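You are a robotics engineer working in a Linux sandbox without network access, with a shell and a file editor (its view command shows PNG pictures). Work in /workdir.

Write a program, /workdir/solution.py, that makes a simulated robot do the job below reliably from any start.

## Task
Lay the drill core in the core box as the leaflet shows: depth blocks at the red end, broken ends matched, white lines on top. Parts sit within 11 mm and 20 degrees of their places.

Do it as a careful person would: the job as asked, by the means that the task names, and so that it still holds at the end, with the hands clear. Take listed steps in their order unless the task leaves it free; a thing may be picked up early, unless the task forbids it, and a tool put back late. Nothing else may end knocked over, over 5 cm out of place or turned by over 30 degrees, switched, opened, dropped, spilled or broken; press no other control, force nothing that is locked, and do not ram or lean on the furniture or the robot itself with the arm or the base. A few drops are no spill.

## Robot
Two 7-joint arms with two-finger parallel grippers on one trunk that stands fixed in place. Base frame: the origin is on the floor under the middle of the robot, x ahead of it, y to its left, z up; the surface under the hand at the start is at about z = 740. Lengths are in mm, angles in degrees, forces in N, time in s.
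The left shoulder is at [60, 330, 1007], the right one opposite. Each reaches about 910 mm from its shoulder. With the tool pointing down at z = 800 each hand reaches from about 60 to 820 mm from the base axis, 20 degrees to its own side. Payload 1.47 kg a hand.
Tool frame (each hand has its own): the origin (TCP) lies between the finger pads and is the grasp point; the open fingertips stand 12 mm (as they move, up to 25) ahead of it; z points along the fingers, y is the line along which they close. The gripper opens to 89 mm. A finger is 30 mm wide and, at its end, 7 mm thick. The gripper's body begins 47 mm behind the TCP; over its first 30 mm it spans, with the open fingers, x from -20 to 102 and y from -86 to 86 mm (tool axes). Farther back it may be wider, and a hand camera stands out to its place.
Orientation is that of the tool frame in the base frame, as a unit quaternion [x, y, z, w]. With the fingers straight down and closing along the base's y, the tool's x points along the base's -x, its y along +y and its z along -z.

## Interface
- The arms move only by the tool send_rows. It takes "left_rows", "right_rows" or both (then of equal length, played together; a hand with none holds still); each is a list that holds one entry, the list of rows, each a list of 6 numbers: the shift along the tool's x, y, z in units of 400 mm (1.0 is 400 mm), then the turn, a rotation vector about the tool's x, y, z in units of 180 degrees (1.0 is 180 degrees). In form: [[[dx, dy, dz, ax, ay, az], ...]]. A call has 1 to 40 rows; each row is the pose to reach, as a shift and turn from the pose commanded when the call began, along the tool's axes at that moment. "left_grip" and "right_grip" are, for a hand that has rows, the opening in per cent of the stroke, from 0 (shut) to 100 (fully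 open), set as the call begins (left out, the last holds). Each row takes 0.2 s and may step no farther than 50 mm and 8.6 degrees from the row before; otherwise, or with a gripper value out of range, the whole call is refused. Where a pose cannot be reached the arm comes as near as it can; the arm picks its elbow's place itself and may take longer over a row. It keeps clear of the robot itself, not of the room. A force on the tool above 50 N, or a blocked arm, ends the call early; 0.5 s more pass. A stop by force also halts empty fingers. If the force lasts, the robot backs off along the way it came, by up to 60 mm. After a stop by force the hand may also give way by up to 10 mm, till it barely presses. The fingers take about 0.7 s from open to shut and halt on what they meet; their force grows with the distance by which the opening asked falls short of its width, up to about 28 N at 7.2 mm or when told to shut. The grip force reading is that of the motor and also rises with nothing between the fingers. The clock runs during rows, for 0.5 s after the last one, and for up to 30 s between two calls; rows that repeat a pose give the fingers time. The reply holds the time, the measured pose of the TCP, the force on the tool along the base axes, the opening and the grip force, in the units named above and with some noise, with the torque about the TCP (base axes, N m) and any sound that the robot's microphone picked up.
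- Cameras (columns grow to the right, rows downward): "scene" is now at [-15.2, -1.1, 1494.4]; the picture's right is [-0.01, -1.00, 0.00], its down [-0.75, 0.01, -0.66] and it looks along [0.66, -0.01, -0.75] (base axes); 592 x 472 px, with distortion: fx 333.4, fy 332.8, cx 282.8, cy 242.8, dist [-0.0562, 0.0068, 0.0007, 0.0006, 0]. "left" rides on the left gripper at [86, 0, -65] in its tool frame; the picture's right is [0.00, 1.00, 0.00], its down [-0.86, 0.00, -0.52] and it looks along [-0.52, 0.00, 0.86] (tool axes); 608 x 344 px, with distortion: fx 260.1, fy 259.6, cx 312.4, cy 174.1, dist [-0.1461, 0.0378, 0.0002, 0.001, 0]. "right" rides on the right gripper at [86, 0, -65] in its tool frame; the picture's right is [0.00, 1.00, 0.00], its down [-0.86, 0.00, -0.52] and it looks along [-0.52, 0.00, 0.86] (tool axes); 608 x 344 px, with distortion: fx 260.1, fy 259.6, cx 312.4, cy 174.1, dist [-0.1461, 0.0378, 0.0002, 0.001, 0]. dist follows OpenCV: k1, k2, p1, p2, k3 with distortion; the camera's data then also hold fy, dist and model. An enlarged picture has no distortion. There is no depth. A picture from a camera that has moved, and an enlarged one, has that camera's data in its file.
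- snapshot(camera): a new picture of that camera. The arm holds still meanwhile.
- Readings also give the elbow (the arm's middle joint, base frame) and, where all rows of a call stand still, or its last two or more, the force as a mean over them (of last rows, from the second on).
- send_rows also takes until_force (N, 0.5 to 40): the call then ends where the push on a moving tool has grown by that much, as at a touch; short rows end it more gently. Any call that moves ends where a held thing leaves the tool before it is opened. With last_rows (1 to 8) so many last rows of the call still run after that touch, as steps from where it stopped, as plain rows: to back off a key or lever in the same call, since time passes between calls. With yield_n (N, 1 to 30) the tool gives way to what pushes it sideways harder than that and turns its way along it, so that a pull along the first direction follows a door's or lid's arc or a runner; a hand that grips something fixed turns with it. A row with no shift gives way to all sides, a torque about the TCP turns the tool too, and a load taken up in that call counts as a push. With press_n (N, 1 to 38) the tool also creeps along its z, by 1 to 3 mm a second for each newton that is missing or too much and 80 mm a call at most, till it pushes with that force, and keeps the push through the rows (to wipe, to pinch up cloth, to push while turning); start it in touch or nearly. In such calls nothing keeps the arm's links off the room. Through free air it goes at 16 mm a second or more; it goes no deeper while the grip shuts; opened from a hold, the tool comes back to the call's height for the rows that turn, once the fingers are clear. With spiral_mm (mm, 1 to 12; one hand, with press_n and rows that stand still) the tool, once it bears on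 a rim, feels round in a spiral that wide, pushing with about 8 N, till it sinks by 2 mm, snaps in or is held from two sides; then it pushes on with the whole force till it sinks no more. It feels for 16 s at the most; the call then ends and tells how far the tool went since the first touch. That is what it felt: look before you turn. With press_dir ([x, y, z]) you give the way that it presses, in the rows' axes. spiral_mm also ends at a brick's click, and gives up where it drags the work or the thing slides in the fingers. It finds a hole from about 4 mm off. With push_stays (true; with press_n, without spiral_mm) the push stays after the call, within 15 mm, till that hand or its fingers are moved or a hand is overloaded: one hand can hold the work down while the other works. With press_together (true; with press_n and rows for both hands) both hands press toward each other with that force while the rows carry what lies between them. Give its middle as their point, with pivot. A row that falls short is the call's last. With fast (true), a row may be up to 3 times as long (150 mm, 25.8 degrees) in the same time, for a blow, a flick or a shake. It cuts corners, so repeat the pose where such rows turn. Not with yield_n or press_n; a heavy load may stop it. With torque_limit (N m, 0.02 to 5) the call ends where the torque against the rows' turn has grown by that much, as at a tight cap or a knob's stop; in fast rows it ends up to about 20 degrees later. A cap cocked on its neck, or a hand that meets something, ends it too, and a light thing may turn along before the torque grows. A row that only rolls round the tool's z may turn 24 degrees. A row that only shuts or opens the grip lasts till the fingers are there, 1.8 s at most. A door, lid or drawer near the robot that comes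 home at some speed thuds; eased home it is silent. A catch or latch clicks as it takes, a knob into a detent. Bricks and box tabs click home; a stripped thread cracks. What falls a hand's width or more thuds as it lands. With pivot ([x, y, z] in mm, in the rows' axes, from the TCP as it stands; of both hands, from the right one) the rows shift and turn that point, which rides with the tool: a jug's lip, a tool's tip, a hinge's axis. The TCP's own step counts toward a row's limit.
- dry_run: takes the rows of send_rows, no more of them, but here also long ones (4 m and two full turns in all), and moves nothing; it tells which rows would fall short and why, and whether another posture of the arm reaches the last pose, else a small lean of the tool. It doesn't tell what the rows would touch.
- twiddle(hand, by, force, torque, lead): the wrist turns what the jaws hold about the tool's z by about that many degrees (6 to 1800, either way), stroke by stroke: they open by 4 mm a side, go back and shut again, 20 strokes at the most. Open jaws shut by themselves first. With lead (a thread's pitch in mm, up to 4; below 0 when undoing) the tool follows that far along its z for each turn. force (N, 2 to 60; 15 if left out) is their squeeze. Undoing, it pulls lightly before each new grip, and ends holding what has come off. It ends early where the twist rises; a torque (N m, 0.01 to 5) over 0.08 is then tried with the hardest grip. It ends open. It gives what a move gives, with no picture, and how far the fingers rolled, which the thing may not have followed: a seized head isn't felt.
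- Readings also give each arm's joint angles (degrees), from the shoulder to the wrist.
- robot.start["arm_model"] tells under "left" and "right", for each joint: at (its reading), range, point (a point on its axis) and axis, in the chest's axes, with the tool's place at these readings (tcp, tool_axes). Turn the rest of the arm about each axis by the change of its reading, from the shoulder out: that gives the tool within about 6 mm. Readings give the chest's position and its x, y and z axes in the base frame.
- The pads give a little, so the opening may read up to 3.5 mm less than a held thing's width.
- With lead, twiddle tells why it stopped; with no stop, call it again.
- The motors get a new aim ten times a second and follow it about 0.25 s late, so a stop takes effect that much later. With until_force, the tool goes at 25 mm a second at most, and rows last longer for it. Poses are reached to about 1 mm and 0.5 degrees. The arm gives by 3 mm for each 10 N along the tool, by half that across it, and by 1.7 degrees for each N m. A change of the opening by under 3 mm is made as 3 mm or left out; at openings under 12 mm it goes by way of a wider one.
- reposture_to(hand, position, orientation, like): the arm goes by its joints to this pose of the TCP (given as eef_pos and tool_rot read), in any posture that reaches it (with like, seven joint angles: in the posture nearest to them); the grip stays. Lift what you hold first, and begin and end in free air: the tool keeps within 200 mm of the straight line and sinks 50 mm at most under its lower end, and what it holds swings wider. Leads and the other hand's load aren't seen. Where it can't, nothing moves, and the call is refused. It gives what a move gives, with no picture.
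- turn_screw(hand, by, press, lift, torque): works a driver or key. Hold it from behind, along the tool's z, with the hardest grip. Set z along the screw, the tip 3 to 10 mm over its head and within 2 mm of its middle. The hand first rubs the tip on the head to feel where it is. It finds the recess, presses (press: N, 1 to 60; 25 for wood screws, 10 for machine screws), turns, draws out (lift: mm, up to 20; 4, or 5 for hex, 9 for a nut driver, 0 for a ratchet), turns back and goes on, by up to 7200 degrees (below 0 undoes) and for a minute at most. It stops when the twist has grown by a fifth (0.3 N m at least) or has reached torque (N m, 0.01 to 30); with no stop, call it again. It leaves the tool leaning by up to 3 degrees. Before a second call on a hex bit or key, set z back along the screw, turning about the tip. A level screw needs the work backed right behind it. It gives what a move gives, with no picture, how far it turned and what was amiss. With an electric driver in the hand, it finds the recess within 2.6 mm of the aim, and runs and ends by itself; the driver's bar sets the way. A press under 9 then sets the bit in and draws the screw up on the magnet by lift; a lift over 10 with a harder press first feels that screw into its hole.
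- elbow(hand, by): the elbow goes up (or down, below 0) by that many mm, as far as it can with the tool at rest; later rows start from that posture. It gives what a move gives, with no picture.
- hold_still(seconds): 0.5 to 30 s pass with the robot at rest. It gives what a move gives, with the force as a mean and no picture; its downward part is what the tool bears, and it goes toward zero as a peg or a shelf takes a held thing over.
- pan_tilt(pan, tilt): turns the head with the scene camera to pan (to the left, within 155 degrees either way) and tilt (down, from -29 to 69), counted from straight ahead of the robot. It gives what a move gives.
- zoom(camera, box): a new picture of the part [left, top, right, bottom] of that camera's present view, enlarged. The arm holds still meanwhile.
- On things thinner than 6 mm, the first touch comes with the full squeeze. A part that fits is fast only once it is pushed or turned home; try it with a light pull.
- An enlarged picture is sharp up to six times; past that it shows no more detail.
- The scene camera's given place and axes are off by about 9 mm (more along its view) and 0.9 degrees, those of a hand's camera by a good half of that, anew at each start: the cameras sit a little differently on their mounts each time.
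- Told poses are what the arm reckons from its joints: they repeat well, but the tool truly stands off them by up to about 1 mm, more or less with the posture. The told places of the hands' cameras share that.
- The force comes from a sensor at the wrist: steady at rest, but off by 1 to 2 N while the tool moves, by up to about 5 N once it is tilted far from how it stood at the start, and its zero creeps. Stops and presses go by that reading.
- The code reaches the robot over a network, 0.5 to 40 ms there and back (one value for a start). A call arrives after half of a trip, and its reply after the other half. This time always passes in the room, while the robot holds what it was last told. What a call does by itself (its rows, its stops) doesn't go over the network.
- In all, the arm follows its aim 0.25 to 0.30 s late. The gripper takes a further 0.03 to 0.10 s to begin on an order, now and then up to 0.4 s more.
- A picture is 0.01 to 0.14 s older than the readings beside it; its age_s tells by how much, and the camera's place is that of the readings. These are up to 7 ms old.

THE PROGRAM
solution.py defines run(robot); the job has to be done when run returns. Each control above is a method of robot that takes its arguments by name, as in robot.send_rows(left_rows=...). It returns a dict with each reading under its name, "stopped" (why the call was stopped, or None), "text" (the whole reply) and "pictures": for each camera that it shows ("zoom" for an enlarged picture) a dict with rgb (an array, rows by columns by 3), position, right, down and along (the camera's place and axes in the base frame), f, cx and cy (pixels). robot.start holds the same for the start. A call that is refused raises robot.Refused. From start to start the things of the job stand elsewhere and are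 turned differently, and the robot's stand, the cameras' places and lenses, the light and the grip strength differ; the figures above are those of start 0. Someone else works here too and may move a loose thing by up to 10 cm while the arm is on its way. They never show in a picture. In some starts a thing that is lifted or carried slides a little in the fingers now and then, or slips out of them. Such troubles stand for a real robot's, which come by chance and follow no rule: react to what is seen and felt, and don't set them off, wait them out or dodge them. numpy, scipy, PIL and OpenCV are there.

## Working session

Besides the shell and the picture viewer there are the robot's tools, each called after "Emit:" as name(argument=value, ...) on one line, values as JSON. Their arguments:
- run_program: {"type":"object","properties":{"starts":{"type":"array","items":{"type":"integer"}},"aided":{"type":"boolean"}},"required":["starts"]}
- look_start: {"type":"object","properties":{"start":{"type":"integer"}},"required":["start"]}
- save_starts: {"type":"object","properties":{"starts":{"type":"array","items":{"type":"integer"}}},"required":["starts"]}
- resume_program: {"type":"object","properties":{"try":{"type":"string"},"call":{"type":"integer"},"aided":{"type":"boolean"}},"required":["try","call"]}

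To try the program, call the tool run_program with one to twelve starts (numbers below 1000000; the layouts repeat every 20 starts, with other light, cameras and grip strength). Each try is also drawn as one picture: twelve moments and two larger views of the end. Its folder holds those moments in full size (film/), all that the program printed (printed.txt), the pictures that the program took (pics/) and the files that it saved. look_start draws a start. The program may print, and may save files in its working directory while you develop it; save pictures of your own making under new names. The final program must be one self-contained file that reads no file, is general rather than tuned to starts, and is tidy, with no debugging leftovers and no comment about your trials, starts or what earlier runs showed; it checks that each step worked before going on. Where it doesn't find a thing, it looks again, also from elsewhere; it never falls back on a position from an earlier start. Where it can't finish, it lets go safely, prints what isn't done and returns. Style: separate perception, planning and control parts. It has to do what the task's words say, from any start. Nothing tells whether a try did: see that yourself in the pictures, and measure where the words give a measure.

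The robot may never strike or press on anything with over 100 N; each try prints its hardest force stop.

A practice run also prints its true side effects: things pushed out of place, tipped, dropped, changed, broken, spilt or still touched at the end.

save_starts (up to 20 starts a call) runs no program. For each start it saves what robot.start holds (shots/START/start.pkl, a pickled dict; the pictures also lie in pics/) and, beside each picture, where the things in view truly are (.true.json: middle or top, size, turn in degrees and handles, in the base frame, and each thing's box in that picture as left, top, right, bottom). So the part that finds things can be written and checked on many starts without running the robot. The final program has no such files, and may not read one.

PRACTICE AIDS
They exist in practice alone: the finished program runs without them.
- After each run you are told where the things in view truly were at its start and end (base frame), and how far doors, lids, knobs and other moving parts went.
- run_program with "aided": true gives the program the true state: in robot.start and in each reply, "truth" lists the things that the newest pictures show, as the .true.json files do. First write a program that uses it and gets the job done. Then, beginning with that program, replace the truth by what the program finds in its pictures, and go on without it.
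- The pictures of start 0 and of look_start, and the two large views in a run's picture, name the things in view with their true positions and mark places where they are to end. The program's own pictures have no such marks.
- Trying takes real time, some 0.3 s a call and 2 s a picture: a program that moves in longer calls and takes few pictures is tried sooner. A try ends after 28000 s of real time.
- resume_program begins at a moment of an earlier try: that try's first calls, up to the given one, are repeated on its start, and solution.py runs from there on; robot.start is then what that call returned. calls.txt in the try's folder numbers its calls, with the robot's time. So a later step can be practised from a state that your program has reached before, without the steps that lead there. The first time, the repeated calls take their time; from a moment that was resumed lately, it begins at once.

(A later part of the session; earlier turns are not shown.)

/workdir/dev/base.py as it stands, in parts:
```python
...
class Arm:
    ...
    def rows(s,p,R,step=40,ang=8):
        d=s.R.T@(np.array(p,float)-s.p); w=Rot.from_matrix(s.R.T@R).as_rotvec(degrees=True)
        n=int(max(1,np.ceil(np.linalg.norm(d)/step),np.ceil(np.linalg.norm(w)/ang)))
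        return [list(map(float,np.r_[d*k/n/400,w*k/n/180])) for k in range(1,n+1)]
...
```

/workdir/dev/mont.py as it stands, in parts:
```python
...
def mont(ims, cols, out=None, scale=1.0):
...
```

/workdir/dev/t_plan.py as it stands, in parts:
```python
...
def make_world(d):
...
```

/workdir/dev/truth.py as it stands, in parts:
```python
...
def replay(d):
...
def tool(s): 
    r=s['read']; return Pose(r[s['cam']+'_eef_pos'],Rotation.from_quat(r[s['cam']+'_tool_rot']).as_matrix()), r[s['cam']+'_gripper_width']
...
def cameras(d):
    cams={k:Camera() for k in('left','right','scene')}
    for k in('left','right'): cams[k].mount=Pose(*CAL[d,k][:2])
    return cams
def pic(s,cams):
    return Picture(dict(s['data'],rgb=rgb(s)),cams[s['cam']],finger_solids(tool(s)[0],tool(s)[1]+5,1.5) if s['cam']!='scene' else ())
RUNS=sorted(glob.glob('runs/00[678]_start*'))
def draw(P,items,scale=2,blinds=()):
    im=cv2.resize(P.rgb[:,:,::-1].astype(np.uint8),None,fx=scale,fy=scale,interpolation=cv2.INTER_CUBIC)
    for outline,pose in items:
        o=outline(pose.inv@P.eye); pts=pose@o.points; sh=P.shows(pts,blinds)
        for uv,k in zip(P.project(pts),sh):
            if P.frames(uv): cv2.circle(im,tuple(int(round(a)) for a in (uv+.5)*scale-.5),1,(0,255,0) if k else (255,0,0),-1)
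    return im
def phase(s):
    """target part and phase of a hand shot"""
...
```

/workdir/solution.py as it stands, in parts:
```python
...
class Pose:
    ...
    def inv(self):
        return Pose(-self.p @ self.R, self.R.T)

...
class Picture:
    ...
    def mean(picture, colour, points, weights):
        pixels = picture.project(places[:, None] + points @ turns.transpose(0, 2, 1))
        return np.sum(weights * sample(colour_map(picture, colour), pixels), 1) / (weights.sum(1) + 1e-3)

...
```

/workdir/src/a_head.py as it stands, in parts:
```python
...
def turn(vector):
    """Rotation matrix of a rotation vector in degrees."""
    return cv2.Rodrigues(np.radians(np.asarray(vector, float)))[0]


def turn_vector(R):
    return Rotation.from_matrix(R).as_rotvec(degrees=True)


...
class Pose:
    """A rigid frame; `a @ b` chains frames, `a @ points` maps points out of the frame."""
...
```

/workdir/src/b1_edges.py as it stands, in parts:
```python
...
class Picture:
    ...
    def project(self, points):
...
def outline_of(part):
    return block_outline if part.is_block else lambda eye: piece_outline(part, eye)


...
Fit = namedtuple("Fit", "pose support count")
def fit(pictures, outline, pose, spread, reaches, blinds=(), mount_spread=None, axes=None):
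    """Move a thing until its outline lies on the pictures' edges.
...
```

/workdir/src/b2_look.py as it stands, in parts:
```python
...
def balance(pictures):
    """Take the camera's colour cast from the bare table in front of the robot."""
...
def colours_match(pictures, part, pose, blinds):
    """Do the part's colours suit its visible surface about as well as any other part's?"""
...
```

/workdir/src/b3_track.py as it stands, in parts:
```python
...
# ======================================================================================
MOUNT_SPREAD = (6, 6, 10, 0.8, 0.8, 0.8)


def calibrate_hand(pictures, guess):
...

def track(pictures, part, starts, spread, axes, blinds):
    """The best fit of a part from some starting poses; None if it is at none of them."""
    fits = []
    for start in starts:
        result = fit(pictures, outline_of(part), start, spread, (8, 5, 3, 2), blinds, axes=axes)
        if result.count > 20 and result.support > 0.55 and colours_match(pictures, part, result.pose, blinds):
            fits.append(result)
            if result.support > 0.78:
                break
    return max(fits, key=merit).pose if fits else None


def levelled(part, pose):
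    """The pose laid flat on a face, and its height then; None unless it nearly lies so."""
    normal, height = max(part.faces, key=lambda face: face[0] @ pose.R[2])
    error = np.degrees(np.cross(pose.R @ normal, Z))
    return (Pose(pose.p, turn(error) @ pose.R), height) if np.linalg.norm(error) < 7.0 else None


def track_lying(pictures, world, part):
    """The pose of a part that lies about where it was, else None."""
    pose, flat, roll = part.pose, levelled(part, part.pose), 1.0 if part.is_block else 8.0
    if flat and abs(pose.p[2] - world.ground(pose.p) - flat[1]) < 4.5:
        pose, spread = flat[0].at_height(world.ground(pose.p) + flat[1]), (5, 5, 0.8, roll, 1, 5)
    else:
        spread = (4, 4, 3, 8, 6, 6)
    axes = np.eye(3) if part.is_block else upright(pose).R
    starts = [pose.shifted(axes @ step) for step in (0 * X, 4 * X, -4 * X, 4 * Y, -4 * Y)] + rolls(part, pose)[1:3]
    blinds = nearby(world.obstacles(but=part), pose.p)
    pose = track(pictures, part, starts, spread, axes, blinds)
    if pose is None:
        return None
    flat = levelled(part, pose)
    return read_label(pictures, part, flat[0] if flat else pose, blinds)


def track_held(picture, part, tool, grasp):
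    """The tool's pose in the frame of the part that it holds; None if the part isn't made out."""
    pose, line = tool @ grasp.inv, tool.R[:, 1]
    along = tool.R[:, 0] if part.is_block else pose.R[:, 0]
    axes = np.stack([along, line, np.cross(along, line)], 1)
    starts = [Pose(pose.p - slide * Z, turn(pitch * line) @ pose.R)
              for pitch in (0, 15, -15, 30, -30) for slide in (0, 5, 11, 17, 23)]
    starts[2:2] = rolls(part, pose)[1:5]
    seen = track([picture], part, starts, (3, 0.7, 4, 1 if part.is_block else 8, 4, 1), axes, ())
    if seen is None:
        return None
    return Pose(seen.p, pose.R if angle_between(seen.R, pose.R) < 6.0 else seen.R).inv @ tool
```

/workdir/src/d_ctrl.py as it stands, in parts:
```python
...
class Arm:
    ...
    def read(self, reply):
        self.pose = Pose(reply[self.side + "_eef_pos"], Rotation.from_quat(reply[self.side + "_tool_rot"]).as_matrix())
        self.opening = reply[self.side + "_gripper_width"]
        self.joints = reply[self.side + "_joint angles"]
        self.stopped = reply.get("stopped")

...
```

```bash
cd /workdir && cat src/d_ctrl.py src/e_job.py
```

```text
# ======================================================================================
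# Control
# ======================================================================================
class Head:
    """The scene camera."""

    def __init__(self, robot):
        self.robot, self.camera, self.view = robot, Camera(), None

    def look(self, pan=0.0, tilt=52.0):
        self.robot.pan_tilt(pan=pan, tilt=tilt)
        self.view = Picture(self.robot.snapshot(camera="scene")["pictures"]["scene"], self.camera)
        return self.view

    def zoom(self, point, reach=190.0):
        """An enlarged picture of the table round a point, within the last view."""
        corners = self.view.project(grid((-reach, reach), (-reach, reach), (0, 50)) + (point[0], point[1], TABLE))
        box = np.r_[np.maximum(corners.min(0), 0), np.minimum(corners.max(0), self.view.size)]
        reply = self.robot.zoom(camera="scene", box=box.round().astype(int).tolist())
        return Picture(reply["pictures"]["zoom"], self.camera)


class Arm:
    """One arm: its readings, its camera and its moves."""

    def __init__(self, robot, side):
        self.robot, self.side, self.camera = robot, side, Camera()
        self.read(robot.start)
        self.aim = self.pose

    def read(self, reply):
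        self.pose = Pose(reply[self.side + "_eef_pos"], Rotation.from_quat(reply[self.side + "_tool_rot"]).as_matrix())
        self.opening = reply[self.side + "_gripper_width"]
        self.joints = reply[self.side + "_joint angles"]
        self.stopped = reply.get("stopped")

    def is_at(self, pose):
        return near(self.pose, pose, 3.0, 2.0)

    @property
    def is_holding(self):
        """Have the fingers, told to shut, halted on a part?"""
        return self.opening > 18.0

    @property
    def is_twisted(self):
        """Has the upper arm drifted into a posture in which the told poses are less true?"""
        return abs(self.joints[2]) > 50.0

    def look(self):
        data = self.robot.snapshot(camera=self.side)["pictures"][self.side]
        self.aim = self.pose
        return Picture(data, self.camera, finger_solids(self.pose, self.opening + 5.0, 1.5))

    def follow(self, path, opening=None, **options):
        """Go along poses; True if the last one was reached."""
        while path:
            count = 1
            while count < min(len(path), 40) and angle_between(self.aim.R, path[count].R) < 165.0:
                count += 1
            stretch, path = path[:count], path[count:]
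            rows = [np.r_[step.p / 400.0, turn_vector(step.R) / 180.0].tolist()
                    for step in (self.aim.inv @ pose for pose in stretch)]
            orders = {self.side + "_rows": [rows]}
            if opening is not None:
                orders[self.side + "_grip"] = float(np.clip(100.0 * opening / STROKE, 0, 100))
            self.read(self.robot.send_rows(**orders, **options))
            if self.stopped or (not path and not self.is_at(stretch[-1])):
                self.aim = self.pose
                return False
            self.aim = stretch[-1] if self.is_at(stretch[-1]) else self.pose
        return True

    def move(self, goal, step=34.0):
        return self.follow(sweep(self.side, self.aim, goal, step) + [goal])

    def feel(self, legs, force):
        """Go to each (pose, step) in turn, as far as the first touch."""
        path = []
        for pose, step in legs:
            path += sweep(self.side, path[-1] if path else self.aim, pose, step, 2.0)
        self.follow(path, until_force=force)

    def grip(self, opening):
        self.follow([self.aim], opening)

    def release(self):
        """Open by a hair, so that the part slides down between the fingers; then open and rise."""
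        width = self.opening
        self.grip(width + 1.7)
        self.grip(width + ROOM_TO_RELEASE)
        self.move(above(self.aim), 20.0)

    def reposture(self, goal):
        """Go to a pose by the joints, into the elbow-up posture; False if that is refused."""
        try:
            self.read(self.robot.reposture_to(hand=self.side, position=goal.p.tolist(),
                                              orientation=Rotation.from_matrix(goal.R).as_quat().tolist(),
                                              like=joint_guess(self.side, goal)))
        except self.robot.Refused:
            return False
        self.aim = self.pose
        return True


# ======================================================================================
# The job
# ======================================================================================
TABLE_TILES = ((610, 0), (480, 330), (480, -330), (780, 330), (780, -330), (380, 0))


class Stuck(Exception):
    """The job can't go on."""


class Job:
    def __init__(self, robot):
        self.world, self.head = World(), Head(robot)
        self.arms = {side: Arm(robot, side) for side in SIDES}
        self.held = None        # (arm, part, grasp) while a part is in a hand

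    # ---- getting about ----------------------------------------------------------------
    def travel(self, arm, goal, opening=None):
        load = [part_solid(self.held[1], self.held[2].pose.inv)] if self.held and self.held[0] is arm else []
        path = plan_path(self.world, arm.side, arm.aim, goal, opening or arm.opening, load)
        return arm.follow(path + [goal], opening)

    def straighten(self, arm):
        if arm.is_twisted and not self.held and self.travel(arm, ready_pose(arm.side)):
            arm.reposture(ready_pose(arm.side))

    def park(self, arm):
        for _ in range(2):
            if not arm.is_at(park_pose(arm.side)):
                self.straighten(arm)
                if not self.travel(arm, park_pose(arm.side)):
                    arm.move(arm.aim.shifted(40.0 * Z))

    def park_both(self):
        for arm in self.arms.values():
            self.park(arm)

    def use(self, side):
        """The arm of a side, with the other one out of its way."""
        for arm in self.arms.values():
            if arm.side != side:
                self.park(arm)
        self.straighten(self.arms[side])
        return self.arms[side]

    def pictures_from(self, arm, poses):
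        pictures = []
        for pose in poses:
            self.travel(arm, pose, STROKE)
            pictures.append(arm.look())
        return pictures

    # ---- finding things ---------------------------------------------------------------
    def find_fixtures(self):
        """Find the box, the leaflet and the racks with the scene camera; its view is left on them."""
        world, box = self.world, None
        for pan, tilt in ((0, 52), (0, 42), (12, 48), (-12, 48)):
            view = self.head.look(pan, tilt)
            balance([view])
            box, world.leaflet = find_box([view]), find_leaflet([view]) or world.leaflet
            if box and world.leaflet:
                break
        if box is None:
            raise Stuck("the core box was not found")
        world.racks = [rack for rack in (find_rack([view], s) for s in SIDES.values()) if rack]
        world.note_box(box)

    def calibrate(self, arm):
        for _ in range(2):
            box = calibrate_hand(self.pictures_from(arm, box_views(arm.side, self.world.box)), self.world.box)
            if box:
                return self.world.note_box(box)
            self.park(arm)
            self.find_fixtures()
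        raise Stuck(f"the {arm.side} hand's camera did not make out the core box")

    def survey(self):
        world, views = self.world, {}
        for side, arm in self.arms.items():
            arm.reposture(ready_pose(side))
            self.park(arm)
        self.find_fixtures()
        for side in SIDES:
            arm = self.use(side)
            self.calibrate(arm)
            views[side] = self.pictures_from(arm, side_views(side))
        self.park_both()
        calibrate_scene(self.head.zoom(world.box.p), find_box([self.head.look()]) or world.box, world.box)
        world.leaflet = find_leaflet([self.head.view]) or world.leaflet
        if world.leaflet:
            world.leaflet = refine_leaflet([self.head.view, *views["left"], *views["right"]], world)
        world.racks = [rack for rack in (find_rack([self.head.view], s) for s in SIDES.values()) if rack]
        for least_support in (0.75, 0.55):
            for part, side in itertools.product(sorted(world.parts, key=lambda part: part.is_block), SIDES):
                if part.pose is None:
                    found = find_part(views[side], world, part, (640, SIDES[side] * 380), 280, least_support)
                    world.note_part(part, found and found.pose)
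        for part in world.parts:
            if part.pose is None:
                self.locate(part)

    def places_to_look(self, part, last_seen):
        """Where the part was last, then where the scene camera shows it, then all over the table."""
        if last_seen is not None:
            yield last_seen
        self.park_both()
        finds = (find_part([self.head.zoom(tile)], self.world, part, tile, 200) for tile in TABLE_TILES)
        for found in sorted(filter(None, finds), key=lambda found: -found.support)[:3]:
            yield found.pose.p
        yield from TABLE_TILES

    def locate(self, part, last_seen=None, side=None):
        """Search for a part with the hands' cameras, and look at its neighbours anew."""
        world = self.world
        for point in self.places_to_look(part, last_seen):
            own = "left" if point[1] > 0 else "right"
            arm = self.use(side if side and abs(point[1]) < 150 else own)
            pictures = self.pictures_from(arm, close_views(world, arm.side, point))
            found = pictures and find_part(pictures, world, part, point, 160)
            if found:
                world.note_part(part, found.pose)
                for other in world.parts:
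                    if other.pose and np.linalg.norm(other.pose.p - part.pose.p) < 130:
                        self.check(other, pictures)
                return
        world.note_part(part, None)

    def check(self, part, pictures):
        """Note the part's pose if the pictures show it about where it was."""
        pose = track_lying(pictures, self.world, part)
        if pose:
            self.world.note_part(part, pose)
        return pose is not None

    def check_box(self, arm, picture):
        """Note the box's pose from above it, or seek it anew if it has been moved."""
        load = [part_solid(self.held[1], arm.pose @ self.held[2].pose.inv)] if self.held else []
        box = track_box(picture, self.world, load)
        if box:
            self.world.note_box(box)
        else:
            self.park_both()
            self.find_fixtures()
        return box is not None

    def inspect(self):
        """Look over the box with the hands clear, and closer at any part that seems out of place."""
        self.park_both()
        picture = self.head.zoom(self.world.box.p)
        if not track_box(picture, self.world):
            self.find_fixtures()
        for part in self.world.parts:
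            if part.laid:
                pose = track_lying([picture], self.world, part)
                if pose is None or not near(pose, part.pose, 5.0, 12.0):
                    self.locate(part, part.pose.p)

    # ---- moving a part ----------------------------------------------------------------
    def pick(self, arm, part, grasp):
        """Look at a part from above, grasp it and lift it.  False if the grasp did not come off."""
        planned = part.pose
        if not self.travel(arm, above(approach(planned, grasp)), grasp.opening):
            return False
        if not self.check(part, [arm.look()]):
            self.locate(part, planned.p, arm.side)
            return True
        if not near(part.pose, planned, 6.0, 9.0):
            return True
        tool = approach(part.pose, grasp)
        arm.move(above(tool, 34.0))
        arm.feel([(tool, 5.0)], 12.0 if abs(grasp.aside) > 10 else 5.0)
        if np.linalg.norm(arm.pose.p - tool.p) < 4.5:
            arm.grip(0.0)
            if arm.is_holding and arm.opening < grasp.width + 5.0:
                self.held = arm, part, grasp._replace(pose=part.pose.inv @ arm.pose @ Pose(-grasp.aside * Y))
                self.world.note_part(part, None)
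                arm.move(above(arm.aim), 20.0)
                return True
            arm.grip(grasp.opening)
        arm.move(above(tool), 20.0)
        return False

    def carry(self, plan):
        """Bring the held part to the plan's target and let it go there, or wherever it can go."""
        arm, part, grasp = self.held
        for attempt in range(4):
            if plan is None or not arm.is_holding:
                break
            self.travel(arm, above((seat(self.world, part)[0] if plan.final else plan.target) @ grasp.pose))
            if not arm.is_holding:
                break
            picture = arm.look()
            grasp = grasp._replace(pose=track_held(picture, part, arm.pose, grasp.pose) or grasp.pose)
            self.held = arm, part, grasp
            if plan.final and not self.check_box(arm, picture):
                plan = plan_release(self.world, part, arm.side, grasp)
            elif not near(grasp.pose, plan.grasp.pose, 8.0, 6.0):
                plan = plan_release(self.world, part, arm.side, grasp)
            elif self.lower_into_box(picture) if plan.final else self.lower_onto(plan.target):
                return self.let_go()
        self.set_aside()

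    def lower_into_box(self, picture):
        """Let the held part down into its channel by feel; if it doesn't get there, rise again."""
        arm, part, grasp = self.held
        load = part_solid(part, arm.pose @ grasp.pose.inv)
        picture.blinds.append(load)
        for other in self.world.parts:
            if other.laid and abs(other.place.p - part.place.p)[1] < 1 and near(other.pose, load.pose, 130.0, 180.0):
                self.check(other, [picture])
        entry, rest = (pose @ grasp.pose for pose in seat(self.world, part))
        arm.move(above(entry, 46.0))
        if arm.is_holding:
            arm.feel([(above(entry, 9.0), 5.0), (above(rest, 7.0), 2.5), (above(rest, -4.0), 1.5)], 3.0)
        if 5.0 < arm.pose.p[2] - rest.p[2] < 11.0 and arm.is_holding:
            back = arm.pose.shifted(self.world.box.R[:, 0])
            arm.move(back)
            arm.feel([(back.at_height(rest.p[2] - 4.0), 1.5)], 5.0)
        if arm.pose.p[2] - rest.p[2] <= 5.5 and arm.is_holding:
            return True
        arm.move(arm.aim.at_height(entry.p[2] + HOVER), 20.0)
        return False

    def lower_onto(self, target):
        arm, _, grasp = self.held
        tool = target @ grasp.pose
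        arm.move(above(tool, 40.0))
        if arm.is_holding:
            arm.feel([(above(tool, 6.0), 5.0), (above(tool, -10.0), 2.0)], 3.0)
        return arm.is_holding

    def let_go(self):
        """Release the part where it stands, and see how it has come to lie."""
        (arm, part, grasp), self.held = self.held, None
        pose = arm.pose @ grasp.pose.inv
        self.world.note_part(part, pose)
        arm.release()
        if not self.check(part, [arm.look()]):
            self.locate(part, pose.p, arm.side)

    def set_aside(self):
        """Put the held part down on a free spot as it hangs; if it has slipped out, find it."""
        arm, part, grasp = self.held
        if arm.is_holding:
            pose = Pose(R=arm.pose.R) @ grasp.pose.inv
            spots = free_spots(self.world.obstacles()) or [arm.pose.p]
            target = Pose((*spots[0][:2], TABLE + np.abs(pose.R[2]) @ part.half), pose.R)
            self.travel(arm, above(target @ grasp.pose))
            if arm.is_holding and self.lower_onto(target):
                return self.let_go()
        self.held, fell_at = None, (arm.pose @ grasp.pose.inv).p
        arm.move(arm.aim.at_height(max(arm.aim.p[2], TABLE + 125.0)), 20.0)
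        self.locate(part, fell_at, arm.side)

    def lay(self, part):
        """Bring a part into its place, in as many moves as it takes."""
        failed = []
        if part.pose is None:
            self.locate(part)
        for _ in range(14):
            plan = part.pose and not is_done(part) and plan_pick(self.world, part, failed)
            if not plan:
                return
            if not self.pick(self.use(plan.side), part, plan.grasp):
                failed.append(plan)
            elif self.held:
                self.carry(plan)

    def work(self):
        self.survey()
        for _ in range(3):
            for part in self.world.parts:
                self.lay(part)
            self.inspect()
            if all(is_done(part) for part in self.world.parts):
                break

    def finish(self):
        if self.held:
            self.set_aside()
        self.park_both()


def run(robot):
    job = Job(robot)
    for step in (job.work, job.finish):
        try:
            step()
        except (Stuck, robot.Refused) as problem:
            print("Stopped:", problem)
    left_over = [part.name for part in job.world.parts if not is_done(part)]
    print("Not in place: " + ", ".join(left_over) if left_over else "The core is laid.")
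```

```bash
cd /workdir && cat dev/t_track.py dev/truth.py dev/logger.py dev/data.py dev/t_parts2.py; ls runs runs/011_start4 | head -80
```

```text
from t_plan import *
import collections
rng=np.random.default_rng(1); R=collections.defaultdict(list); bad=[]; t0=time.time()
for d in RUNS:
    cams=cameras(d); w=make_world(d); S=list(replay(d))
    for side in('left','right'): balance([pic(s,cams) for s in S if s['cam']==side][:4])
    for s in S[11:]:
        q,ph=phase(s)
        if q is None or s['tilt'][q]>1: continue
        w.box=s['box']
        for a,b in zip(w.parts,PARTS): w.note_part(a,s['poses'][b])
        p=w.parts[PARTS.index(q)]; P=pic(s,cams); T=s['poses'][q]
        off=rng.uniform(-1,1,6)*{'hover':[4,4,2,3,2,4],'held':[2,.5,3,3,1,1],'laid':[3,2,2,5,0,1]}[ph]
        if p.is_block and ph=='held': off[3]=0
        start=T@nudge(off); tl=tool(s)[0]
        if ph=='held':
            w.note_part(p,None); g=track_held(P,p,tl,start.inv@tl); f=g and tl@g.inv
            if np.linalg.norm((w.box.inv@T.p)[:2]/[170,70],np.inf)<1:
                b=track_box(P,w,[part_solid(p,T)])
                if b is None: bad.append((d,s['n'],'box'))
                else: e=w.box.inv@b; R['box',0].append(np.r_[e.p,turn_vector(e.R)])
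        else: p.pose=start; f=track_lying([P],w,p)
        if f is None: bad.append((d,s['n'],ph,p.name,'NONE')); continue
        e=T.inv@f; r=np.r_[e.p,turn_vector(e.R)]; R[ph,p.is_block].append(r)
        if np.linalg.norm(e.p)>3.6 or np.abs(r[3:6]).max()>7: bad.append((d,s['n'],ph,p.name,r))
print(time.time()-t0)
for k,v in sorted(R.items()):
    v=np.array(v); print(k,len(v),'mean',v.mean(0),'sd',v.std(0))
print(len(bad))
for b in bad[:25]: print(b)
from data import *
SRC=('a_head.py','b1_edges.py','b2_look.py','b3_track.py','c_plan.py')
globals().update(load_src(*SRC))
SIZES = [None,72,100,87,85,None,92,71,101,71,None,74,95,81,97]
PARTS=[p for r in make_rows() for p in r]
def true_pose(part, t):
    pose = flat_pose(*t["centre"], t["yaw"])
    if not part.is_block:
        if abs(t["centre"][2]-764)<.5: pose.p[2]=763.5
        if abs(t["centre"][2]-769.5)<.6: pose.p[2]=769.4
        pose = pose @ Pose(X*RADIUS*(abs(part.slopes[0])-abs(part.slopes[1]))/2)
    return pose
def replay(d):
    known={}; tilt={}; box=None
    def update(truth):
        nonlocal box
        seen=set()
        for t in truth:
            if t['name']=='core box': box=flat_pose(*t['centre'][:2],TABLE,t['yaw']); continue
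            c=[p for p,s in zip(PARTS,SIZES) if (t['name'].split()[0]==p.colours[0] if p.is_block else (t['name']=='core piece' and abs(s-t['size'][0])<.6))]
            if len(c)>1:
                if c[0] not in known or c[1] not in known: c=[c[0] if t['yaw']<0 else c[1]]
                else:
                    still=[p for p in c if np.linalg.norm(known[p].p-t['centre'])<8]
                    laid0=np.linalg.norm((box@c[0].place).p-known[c[0]].p)<15
                    c=still[:1] or [c[1] if laid0 else c[0]]
            known[c[0]]=true_pose(c[0],t); tilt[c[0]]=t['tilt']; seen.add(c[0])
        return seen
    update(log(d)[0][2]['truth'])
    for s in shots(d):
        s['seen']=update(s['truth']); s['poses']=dict(known); s['tilt']=dict(tilt); s['box']=box
        yield s
def tool(s): 
    r=s['read']; return Pose(r[s['cam']+'_eef_pos'],Rotation.from_quat(r[s['cam']+'_tool_rot']).as_matrix()), r[s['cam']+'_gripper_width']
CAL=pickle.load(open('/workdir/dev/cal.pkl','rb'))
def cameras(d):
    cams={k:Camera() for k in('left','right','scene')}
    for k in('left','right'): cams[k].mount=Pose(*CAL[d,k][:2])
    return cams
def pic(s,cams):
    return Picture(dict(s['data'],rgb=rgb(s)),cams[s['cam']],finger_solids(tool(s)[0],tool(s)[1]+5,1.5) if s['cam']!='scene' else ())
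RUNS=sorted(glob.glob('runs/00[678]_start*'))
def draw(P,items,scale=2,blinds=()):
    im=cv2.resize(P.rgb[:,:,::-1].astype(np.uint8),None,fx=scale,fy=scale,interpolation=cv2.INTER_CUBIC)
    for outline,pose in items:
        o=outline(pose.inv@P.eye); pts=pose@o.points; sh=P.shows(pts,blinds)
        for uv,k in zip(P.project(pts),sh):
            if P.frames(uv): cv2.circle(im,tuple(int(round(a)) for a in (uv+.5)*scale-.5),1,(0,255,0) if k else (255,0,0),-1)
    return im
def phase(s):
    """target part and phase of a hand shot"""
    if s['cam']=='scene': return None,None
    T,w=tool(s)
    p=min(s['poses'],key=lambda p:np.linalg.norm((s['poses'][p].p-T.p)*[1,1,.3]))
    q=T.inv@s['poses'][p].p
    if np.linalg.norm((s['poses'][p].p-T.p)[:2])>25 or p not in s['seen']: return None,None
    return p,('held' if w<38 and np.linalg.norm(q)<50 else 'laid' if w<50 else 'hover')


class _Logged:
    def __init__(self, robot):
        import pickle
        self._r, self.start, self.Refused = robot, robot.start, robot.Refused
        self._f = open("log.pkl", "wb"); self._n = 0
        self._put("start", {}, robot.start)
    def _put(self, name, kw, reply):
        import pickle
        r = dict(reply)
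        if "pictures" in r:
            r["pictures"] = {k: {a: b for a, b in v.items() if a != "rgb"} for k, v in r["pictures"].items()}
        pickle.dump((name, kw, r), self._f); self._f.flush()
    def __getattr__(self, name):
        def call(**kw):
            self._n += 1
            try:
                r = getattr(self._r, name)(**kw)
            except self.Refused as e:
                print("   [%d] REFUSED" % self._n, name, e); self._put(name, kw, {"refused": str(e)}); raise
            self._put(name, kw, r)
            if "left_eef_pos" in r: self.last = r
            extra = [l for l in r["text"].split("\n") if any(w in l for w in ("out of reach", "sound", "left the", "blocked", "microphone", "slid", "backed"))]
            if extra: print("   [%d] %s" % (self._n, " | ".join(extra)))
            return r
        return call


_run = run
def run(robot):
    import contextlib
    with open("out.txt", "w", buffering=1) as f, contextlib.redirect_stdout(f):
        try: _run(_Logged(robot))
        except Exception:
            import traceback; print(traceback.format_exc().strip())
    print(open("out.txt").read().split("\n")[-2][:300])
import pickle, glob, os, sys, json, time
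import numpy as np, cv2
sys.path.insert(0,'/workdir/dev')
from mont import mont
np.set_printoptions(precision=2,suppress=True,linewidth=190)
def load_src(*names):
    g={}
    exec(compile(''.join(open('/workdir/src/'+n).read() for n in names),'src','exec'),g)
    return g
def log(d):
    f=open(d+'/log.pkl','rb'); out=[]
    while True:
        try: out.append(pickle.load(f))
        except Exception: return out
def shots(d):
    """one dict per picture: n, cam, data (no rgb), file, readings, truth"""
    last=None; out=[]
    for n,(name,kw,r) in enumerate(log(d)):
        if 'left_eef_pos' in r: last=r
        if name in('snapshot','zoom') and 'pictures' in r:
            k=list(r['pictures'])[0]
            out.append(dict(n=n,cam=kw['camera'],key=k,data=r['pictures'][k],file='%s/pics/%03d_%s.png'%(d,n,k),read=last,truth=r.get('truth',[])))
    fs=[f for f in sorted(glob.glob(d+'/pics/*.png'),key=lambda f:int(os.path.basename(f).split('_')[0])) if not os.path.basename(f).startswith('000')]
    for s,f in zip(out,fs):
        assert f.endswith(s['key']+'.png'),(f,s['key']); s['file']=f
    return out[:len(fs)]
def rgb(s): return cv2.imread(s['file'])[:,:,::-1]
from truth import *
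R=[];bad=[];F=[];t0=time.time()
for d in sorted(glob.glob('runs/011_*')):
    cams=cameras(d); S=list(replay(d))
    wide=pic(S[0],cams); balance([wide]); cams['scene'].mount=Pose(*CAL[d,'scene'][:2]); taken=box_solids(S[0]['box'])+[solid(find_leaflet([wide]) @ Pose(R=turn(30*Y)), (0,-212,0), (130,212,304))]
    for side,sg in(('left',1),('right',-1)):
        ss=[s for s in S if s['cam']==side]; balance([pic(s,cams) for s in ss[:4]]); P=[pic(s,cams) for s in ss[4:6]]
        for p in PARTS:
            T=ss[4]['poses'][p]; here=T.p[1]*sg>0
            f=find_part(P,p,(640,sg*360),260,taken)
            if not here:
                if f: F.append((round(f.support,2),round(colour_doubt(P,p,f.pose,[]),2),p.name))
                continue
            if f is None: print(d,'MISS',p.name); bad.append((P[0],p,Fit(T,0,0))); continue
            e=T.inv@f.pose; a=angle_between(np.eye(3),e.R)
            if p.is_block: a=min(angle_between(turn(180*v),e.R) for v in(0*Z,X,Y,Z))
            R.append(np.r_[p.is_block,f.pose.p-T.p,a,f.support,f.count,colour_doubt(P,p,f.pose,[])])
            if np.linalg.norm(e.p)>6 or a>8: print(d,'OFF',p.name,R[-1]); bad.append((P[0],p,f))
print(time.time()-t0)
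R=np.array(R)
for k in(0,1): r=R[R[:,0]==k]; print(len(r),r.mean(0),r.std(0),r.min(0)[5:],r.max(0)[5:])
print(len(F),[(float(a),float(b),c) for a,b,c in sorted(F,key=lambda f:-f[0])[:8]])
ims=[]
for P,p,f in bad[:16]:
    im=draw(P,[(outline_of(p),f.pose)],3); u,v=(P.project(f.pose.p)*3).astype(int); im=cv2.copyMakeBorder(im,150,150,150,150,0)[max(v,0):v+300,max(u,0):u+300].copy(); cv2.putText(im,p.name,(5,20),0,.6,(0,255,255),2); ims.append(im)
if ims: mont(ims,4,'v/a.png')
runs:
002_start0
003_start0
004_start0
005_start0
006_start0
007_start1
007_start3
007_start5
007_start7
008_start10
008_start12
008_start13
008_start15
008_start16
008_start17
008_start18
008_start19
008_start2
008_start6
010_start8
011_start11
011_start14
011_start4
011_start8
011_start9

runs/011_start4:
calls.txt
film
film.png
log.pkl
out.txt
pics
printed.txt
solution.py
```

```bash
cd /workdir && cat dev/t_plan.py | head -14; cat > dev/t_held.py <<'EOF'
from t_plan import *
import collections
rng=np.random.default_rng(1); rows=[]; t0=time.time(); ims=[]
for d in RUNS:
    cams=cameras(d); w=make_world(d); S=list(replay(d))
    for side in('left','right'): balance([pic(s,cams) for s in S if s['cam']==side][:4])
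    for s in S[11:]:
        q,ph=phase(s)
        if q is None or s['tilt'][q]>1 or ph=='hover': continue
        if ph=='laid' and not q.is_block: continue
        P=pic(s,cams); T=s['poses'][q]; tl=tool(s)[0]
        line_=tl.R[:,1]; along=tl.R[:,0] if q.is_block else T.R[:,0]
        axes=np.stack([along,line_,np.cross(along,line_)],1)
        r=fit([P],outline_of(q),T,(3,.7,4,1 if q.is_block else 8,4,1),(8,5,3,2),(),axes=axes)
        cm=colours_match([P],q,r.pose,())
        e=T.inv@r.pose
        rows.append((ph,q.is_block,r.support,r.count,cm))
        if r.support<0.62 or not cm or np.abs(turn_vector(e.R)).max()>6:
            print(d[5:],s['n'],ph,q.name,round(r.support,2),r.count,cm,e.p,turn_vector(e.R))
            im=draw(P,[(outline_of(q),r.pose)],2); u,v=(P.project(T.p)*2).astype(int)
            im=cv2.copyMakeBorder(im,200,200,200,200,0)[v:v+400,u:u+400].copy(); cv2.putText(im,q.name+' %.2f %s'%(r.support,cm),(5,20),0,.6,(0,255,255),2); ims.append(im)
for k in (('held',False),('held',True),('laid',True)):
    a=np.array([r[2:] for r in rows if r[:2]==k]); print(k,len(a),np.percentile(a[:,0],[0,2,10,50,90]),np.percentile(a[:,1],[0,10,50,90]),a[:,2].mean())
mont(ims[:12],4,'v/a.png')
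EOF
cd /workdir && PYTHONPATH=dev python dev/t_held.py
```

```text
from truth import *
def make_world(d):
    S=list(replay(d)); cams={k:Camera() for k in('left','right','scene')}
    wide=pic(S[0],cams); balance([wide]); w=World(); w.box=S[0]['box']; app=find_box([wide])
    a, b = (unit(wide.told.inv @ pose.p) for pose in (app, w.box)); wide.camera.mount = Pose(R=turn(np.degrees(np.cross(a, b))))
    w.leaflet=find_leaflet([wide]); w.racks=[r for r in(find_rack([wide],k) for k in(1,-1)) if r]
    if '011' in d:
        cams=cameras(d); cams['scene'].mount=Pose(*CAL[d,'scene'][:2]); P=[pic(S[k],cams) for k in(0,10,11,16,17)]; l=w.leaflet; w.leaflet=refine_leaflet(P,w); print(l.p,w.leaflet.p,round(w.leaflet.yaw,1),round(fit(P,leaflet_outline,w.leaflet,np.full(6,.01),(2,),box_solids(w.box)).support,2))
    for p,q in zip(w.parts,PARTS): p.pose=S[10]['poses'][q]
    return w
def steps(w,p,n=6):
    out=[]
    for k in range(n):
        t0=time.time(); t=plan_pick(w,p,[])Traceback (most recent call last):
  File "/workdir/dev/t_held.py", line 1, in <module>
    from t_plan import *
  File "/workdir/dev/t_plan.py", line 1, in <module>
    from truth import *
  File "/workdir/dev/truth.py", line 1, in <module>
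    from data import *
  File "/workdir/dev/data.py", line 2, in <module>
    import numpy as np, cv2
ModuleNotFoundError: No module named 'cv2'
```

```bash
cd /workdir && python dev/t_held.py
```

```text
006_start0 245 laid white block 0.53 61 True [-0.32 -0.67  0.22] [ 0.41 -0.9   0.12]
007_start1 43 laid yellow block 0.33 61 True [-3.3   0.4  -0.55] [-0.2   6.03 -0.07]
007_start1 150 laid blue block 0.43 61 False [-3.52  0.52  1.19] [-0.35  5.38 -0.1 ]
007_start1 161 held brown-grey piece 0.81 99 False [-0.3   0.9   0.23] [ 0.24 -0.25 -0.55]
007_start3 118 laid blue block 0.6 61 True [-0.57  0.33  0.28] [-0.24 -1.28 -0.02]
007_start3 195 laid white block 0.49 61 False [-3.91 -0.24  1.03] [0.19 4.63 0.05]
007_start5 142 held grey-tan piece 0.88 130 False [1.19 0.16 1.13] [ 0.11 -0.33 -0.49]
007_start5 194 laid white block 0.88 61 False [ 1.21 -0.63  0.84] [ 0.21  0.28 -0.1 ]
007_start7 159 held brown-grey piece 0.87 100 False [-0.99  0.38  1.09] [-0.37 -0.17 -0.47]
007_start7 162 held brown-grey piece 0.77 100 False [0.85 0.41 0.81] [-0.53 -0.18  1.06]
007_start7 175 held grey-tan piece 0.84 129 False [-0.57 -0.49  0.98] [-0.72 -0.12 -0.44]
007_start7 177 held grey-tan piece 0.72 129 False [-0.57 -0.57  1.18] [-0.36  0.16 -0.18]
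007_start7 234 held white block 0.79 61 False [-2.05 -0.54  0.35] [-0.17 -0.24 -0.21]
007_start7 241 laid white block 0.81 61 False [ 0.14 -0.43  2.16] [ 0.2 -1.1 -0.1]
007_start7 248 held red-grey piece 0.82 129 False [-0.67 -0.93  1.06] [ 0.01 -0.25 -0.7 ]
007_start7 250 held red-grey piece 0.83 129 False [-0.5  -0.54  1.09] [-0.15  0.02 -0.33]
007_start7 265 held grey-cream piece 0.88 130 False [0.79 1.08 0.29] [-0.04  0.55 -0.47]
008_start10 157 held brown-grey piece 0.8 129 False [-0.39 -0.03  0.51] [ 0.39 -0.49 -0.66]
008_start10 227 laid white block 0.84 61 False [0.73 0.52 1.12] [-0.41  0.22  0.02]
008_start10 236 held red-grey piece 0.85 130 False [-0.17  1.34  1.08] [-1.18 -0.01 -0.46]
008_start12 137 laid blue block 0.57 61 True [-0.59 -0.08  1.09] [ 0.06 -0.72 -0.06]
008_start12 162 held grey-tan piece 0.84 131 False [0.16 0.94 0.55] [ 0.   -0.38  0.17]
008_start12 217 laid white block 0.81 61 False [0.11 0.53 1.26] [-0.19  0.19  0.11]
008_start12 257 held cream-green piece 0.54 132 True [ 1.01 -1.15  0.86] [0.45 0.53 0.06]
008_start13 139 laid blue block 0.66 61 True [2.84 0.14 0.26] [-0.16 -7.05 -0.07]
008_start13 150 held brown-grey piece 0.81 125 False [-0.27 -0.66  0.36] [ 0.04 -0.56  0.12]
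008_start13 164 held grey-tan piece 0.78 117 False [ 0.91 -1.79  0.77] [0.25 0.28 0.17]
008_start13 229 held red-grey piece 0.84 131 False [ 1.27 -1.38  0.19] [-0.47 -0.23 -0.24]
008_start15 128 laid blue block 0.56 61 True [ 0.12 -0.22  0.46] [ 0.16 -0.89 -0.15]
008_start16 121 laid blue block 0.71 61 True [2.33 0.07 0.16] [-0.06 -6.51 -0.  ]
008_start17 167 held grey-tan piece 0.68 130 False [ 0.89 -0.21  0.49] [ 0.04  0.5  -0.16]
008_start17 169 held grey-tan piece 0.79 130 False [1.09 0.44 1.22] [-0.17  0.    0.17]
008_start17 217 held white block 0.69 61 False [ 1.08  0.57 -1.08] [-0.27 -0.33  0.14]
008_start17 231 held red-grey piece 0.83 129 False [1.23 0.73 1.18] [-0.46  0.01 -0.12]
008_start18 175 held brown-grey piece 0.85 97 False [0.74 0.27 0.91] [ 0.42 -0.12 -0.01]
008_start18 246 laid white block 0.59 61 True [-0.96 -0.5   0.92] [ 0.32 -1.35 -0.03]
008_start19 136 laid blue block 0.37 61 False [-3.93 -0.37  0.55] [0.31 5.82 0.03]
008_start19 147 held brown-grey piece 0.85 133 False [-1.4  -0.16  0.75] [ 1.02 -0.37 -0.23]
008_start19 209 held white block 0.52 61 True [-2.86 -0.79  1.06] [ 0.19 -1.16 -0.19]
008_start19 223 held red-grey piece 0.68 129 False [-0.7  -1.83  2.45] [ 0.28 -0.02  0.05]
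008_start19 225 held red-grey piece 0.81 130 False [-0.77 -0.2   2.04] [-0.07 -0.74 -0.04]
008_start2 53 laid yellow block 0.48 61 False [-2.91  0.24  1.47] [-0.16  4.26  0.04]
008_start2 155 laid blue block 0.54 61 False [-3.38  0.25  2.67] [-0.19  4.42 -0.03]
008_start2 181 held grey-tan piece 0.76 130 False [-0.04  0.    1.07] [ 0.53  0.2  -0.25]
008_start2 237 laid white block 0.51 61 False [-2.93  0.21  2.18] [-0.13  4.45  0.01]
008_start6 130 held brown-grey piece 0.81 133 False [0.   0.7  0.35] [-0.1   0.37 -0.37]
008_start6 160 held white block 0.55 61 True [ 0.52  0.7  -0.85] [-0.24 -0.23  0.13]
008_start6 162 held white block 0.6 61 True [-0.32  1.49  0.54] [-0.59 -0.39  0.06]
('held', False) 347 [0.54 0.7  0.78 0.85 0.89] [ 89. 107. 129. 132.] 0.930835734870317
('held', True) 109 [0.52 0.61 0.68 0.78 0.86] [30. 58. 61. 61.] 0.981651376146789
('laid', True) 66 [0.33 0.39 0.53 0.84 0.92] [30. 58. 61. 61.] 0.8484848484848485
```

View /workdir/v/a.png

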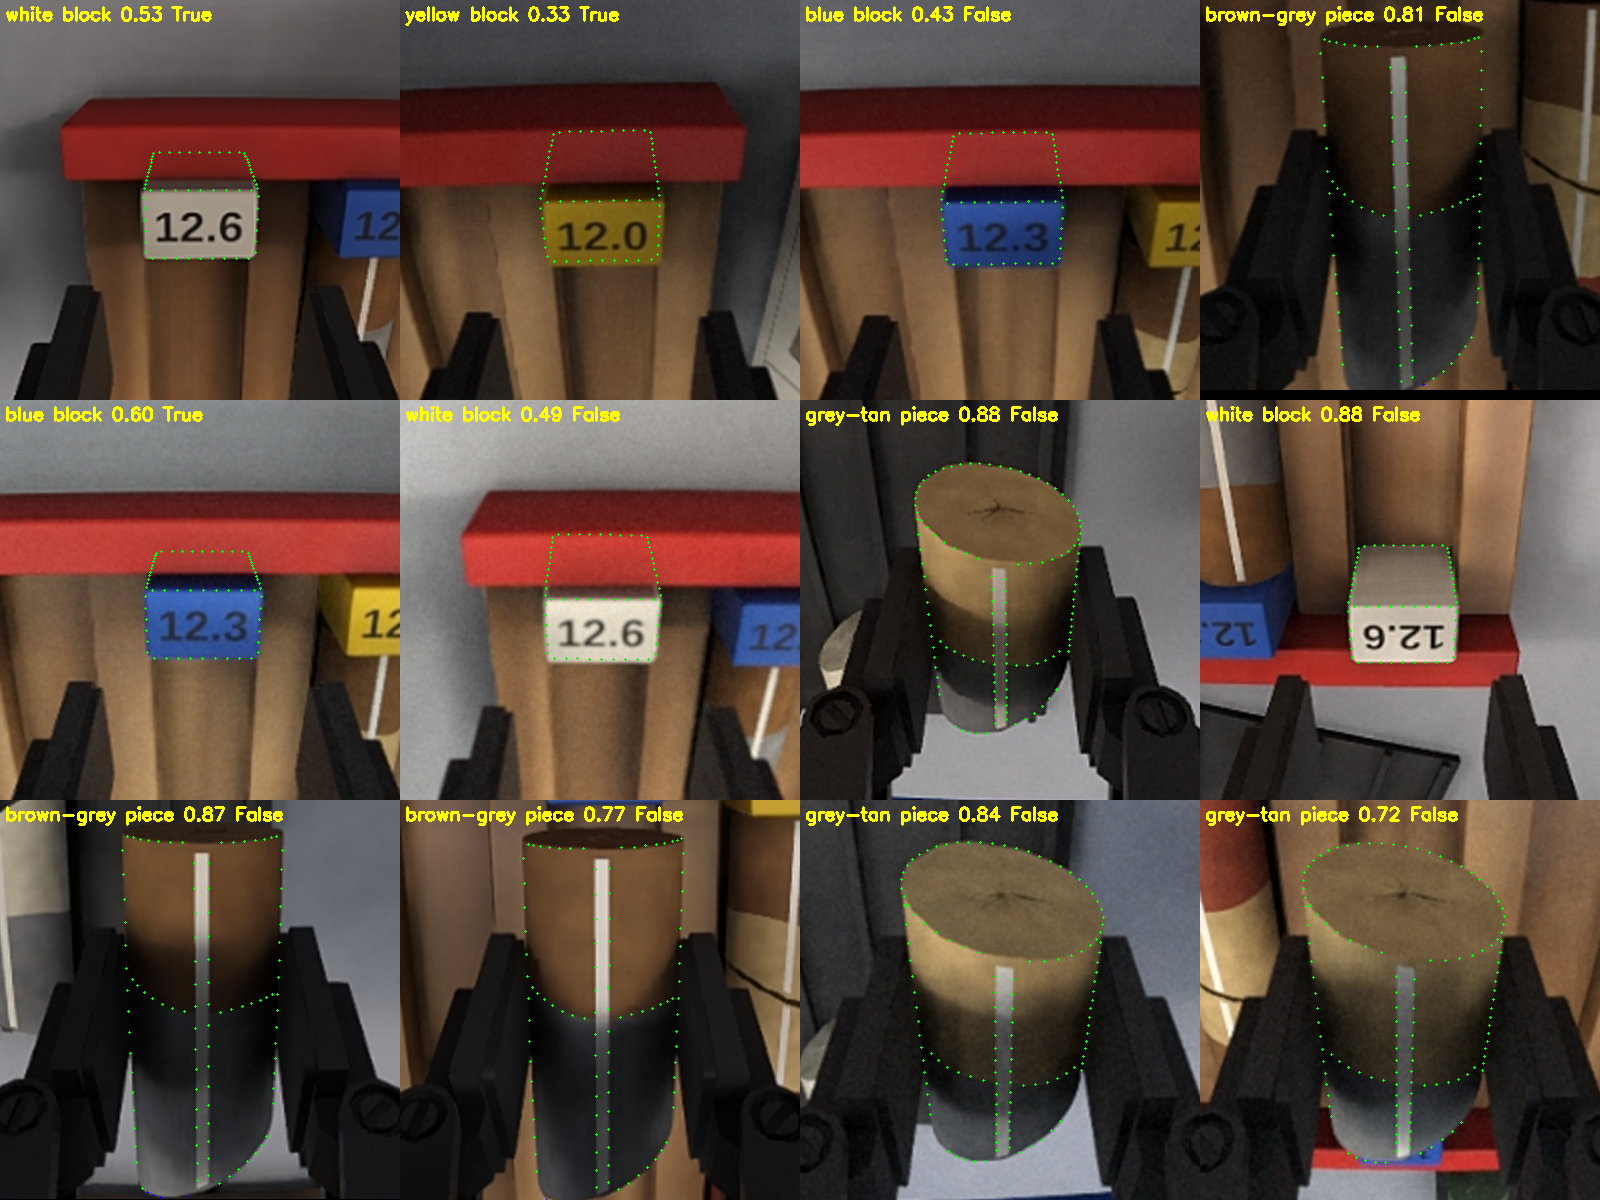

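```bash
cd /workdir && python - <<'EOF'
import re
p='src/b3_track.py'; s=open(p).read()
a=s.index('def track(pictures'); b=s.index('def levelled')
s=s[:a]+'''def track(pictures, part, starts, spread, axes, blinds):
    """The best fit of a part from some starting poses; a later one has to be clearly better."""
    best = Fit(starts[0], 0.0, 0)
    for start in starts:
        result = fit(pictures, outline_of(part), start, spread, (8, 5, 3, 2), blinds, axes=axes)
        if result.count > 20 and result.support > best.support + 0.06:
            best = result
        if best.support > CLEAR_SUPPORT:
            break
    return best


'''+s[b:]
s=s.replace('MOUNT_SPREAD = (6, 6, 10, 0.8, 0.8, 0.8)\n','MOUNT_SPREAD = (6, 6, 10, 0.8, 0.8, 0.8)\nCLEAR_SUPPORT = 0.75\n')
s=s.replace('''    pose = track(pictures, part, starts, spread, axes, blinds)
    if pose is None:
        return None
''','''    pose, support, _ = track(pictures, part, starts, spread, axes, blinds)
    if support < (0.55 if colours_match(pictures, part, pose, blinds) else CLEAR_SUPPORT):
        return None
''')
s=s.replace('''    seen = track([picture], part, starts, (3, 0.7, 4, 1 if part.is_block else 8, 4, 1), axes, ())
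    if seen is None:
''','''    seen, support, _ = track([picture], part, starts, (3, 0.7, 4, 1 if part.is_block else 8, 4, 1), axes, ())
    if support < 0.5:
''')
open(p,'w').write(s)
EOF
python dev/t_track.py
```

```text
69.26730465888977
('box', 0) 209 mean [-0.05  0.13  0.23 -0.01 -0.   -0.06] sd [0.71 0.93 0.54 0.02 0.02 0.21]
('held', False) 347 mean [ 0.06  0.07  0.86 -0.11 -0.01 -0.01] sd [0.84 0.73 0.59 1.78 0.55 0.58]
('held', True) 108 mean [-0.41  0.08  0.02 -0.   -0.06  0.04] sd [1.13 0.56 0.86 0.05 1.91 0.66]
('hover', False) 184 mean [ 0.02  0.03  0.09  0.    0.   -0.16] sd [0.8  0.84 0.17 0.   0.   0.37]
('hover', True) 49 mean [-0.05  0.17  0.07 -0.    0.   -0.15] sd [0.84 0.89 0.08 0.   0.   0.65]
('laid', False) 175 mean [-0.02 -0.01  0.12 -0.   -0.   -0.1 ] sd [0.84 0.78 0.16 0.   0.   0.26]
('laid', True) 66 mean [-0.08  0.1   0.13 -0.    0.   -0.08] sd [0.84 0.76 0.08 0.   0.   0.33]
9
('runs/007_start1', 189, 'held', 'tan-green piece', array([-0.38,  0.71,  3.9 ,  2.89,  0.46,  0.66]))
('runs/007_start1', 191, 'held', 'tan-green piece', array([-1.35,  0.38,  4.93, -0.66, -0.01, -0.64]))
('runs/007_start1', 249, 'held', 'grey-cream piece', array([1.25, 0.25, 4.36, 0.26, 0.21, 0.28]))
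('runs/007_start1', 251, 'held', 'grey-cream piece', array([ 0.74,  0.35,  4.44,  2.6 , -0.11,  0.46]))
('runs/008_start10', 52, 'held', 'yellow block', array([-2.25,  1.1 , -2.73,  0.  , -0.34, -0.58]))
('runs/008_start12', 212, 'held', 'white block', array([  0.36,   0.65,  -2.89,   0.06, -10.82,  -0.97]))
('runs/008_start19', 209, 'held', 'white block', 'NONE')
('runs/008_start19', 211, 'held', 'white block', array([-1.18, -0.01, -3.44,  0.22, -9.6 , -0.73]))
('runs/008_start6', 160, 'held', 'white block', array([-4.72,  0.25, -1.59, -0.47, 12.12,  0.05]))
```

```bash
cd /workdir && cat > dev/t_held2.py <<'EOF'
from t_plan import *
rng=np.random.default_rng(1); ims=[]
for d,ns in (('runs/008_start10',(52,)),('runs/008_start12',(212,)),('runs/008_start19',(209,211)),('runs/008_start6',(160,162))):
    cams=cameras(d); S=list(replay(d))
    for side in('left','right'): balance([pic(s,cams) for s in S if s['cam']==side][:4])
    for s in S:
        if s['n'] not in ns: continue
        q,ph=phase(s); P=pic(s,cams); T=s['poses'][q]; tl=tool(s)[0]; line_=tl.R[:,1]; along=tl.R[:,0]
        axes=np.stack([along,line_,np.cross(along,line_)],1); out=[]
        for pitch in (0,15,-15):
            for slide in (0,5):
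                r=fit([P],outline_of(q),Pose(T.p-slide*Z,turn(pitch*line_)@T.R),(3,.7,4,1,4,1),(8,5,3,2),(),axes=axes); e=T.inv@r.pose
                out.append((round(float(r.support),2),round(float(turn_vector(e.R)[1])),round(float(np.linalg.norm(e.p)),1)))
        print(d,s['n'],out)
        im=draw(P,[(outline_of(q),T)],3); u,v=(P.project(T.p)*3).astype(int)
        ims.append(cv2.copyMakeBorder(im,250,250,250,250,0)[v:v+500,u:u+500].copy())
mont(ims,3,'v/a.png')
EOF
python dev/t_held2.py
```

```text
runs/008_start10 52 [(0.75, 0, 1.3), (0.51, 3, 4.1), (0.54, -12, 2.8), (0.41, -12, 3.4), (0.39, 11, 2.0), (0.48, 18, 5.0)]
runs/008_start12 212 [(0.66, 0, 1.5), (0.46, 3, 4.1), (0.57, -12, 2.2), (0.57, -15, 4.7), (0.4, 11, 1.3), (0.43, 19, 5.1)]
runs/008_start19 209 [(0.52, -1, 3.1), (0.2, 0, 5.8), (0.31, -5, 2.2), (0.39, -15, 4.1), (0.28, 15, 1.8), (0.4, 18, 6.9)]
runs/008_start19 211 [(0.64, -1, 2.4), (0.44, 5, 3.0), (0.57, -17, 1.2), (0.54, -10, 4.9), (0.5, 10, 0.7), (0.48, 16, 6.3)]
runs/008_start6 160 [(0.55, 0, 1.2), (0.63, 0, 2.3), (0.34, -17, 3.8), (0.27, -18, 5.3), (0.39, 15, 2.1), (0.36, 15, 4.3)]
runs/008_start6 162 [(0.6, 0, 1.6), (0.53, -1, 2.6), (0.32, -22, 4.2), (0.35, -20, 6.4), (0.4, 16, 1.9), (0.49, 15, 6.3)]
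```

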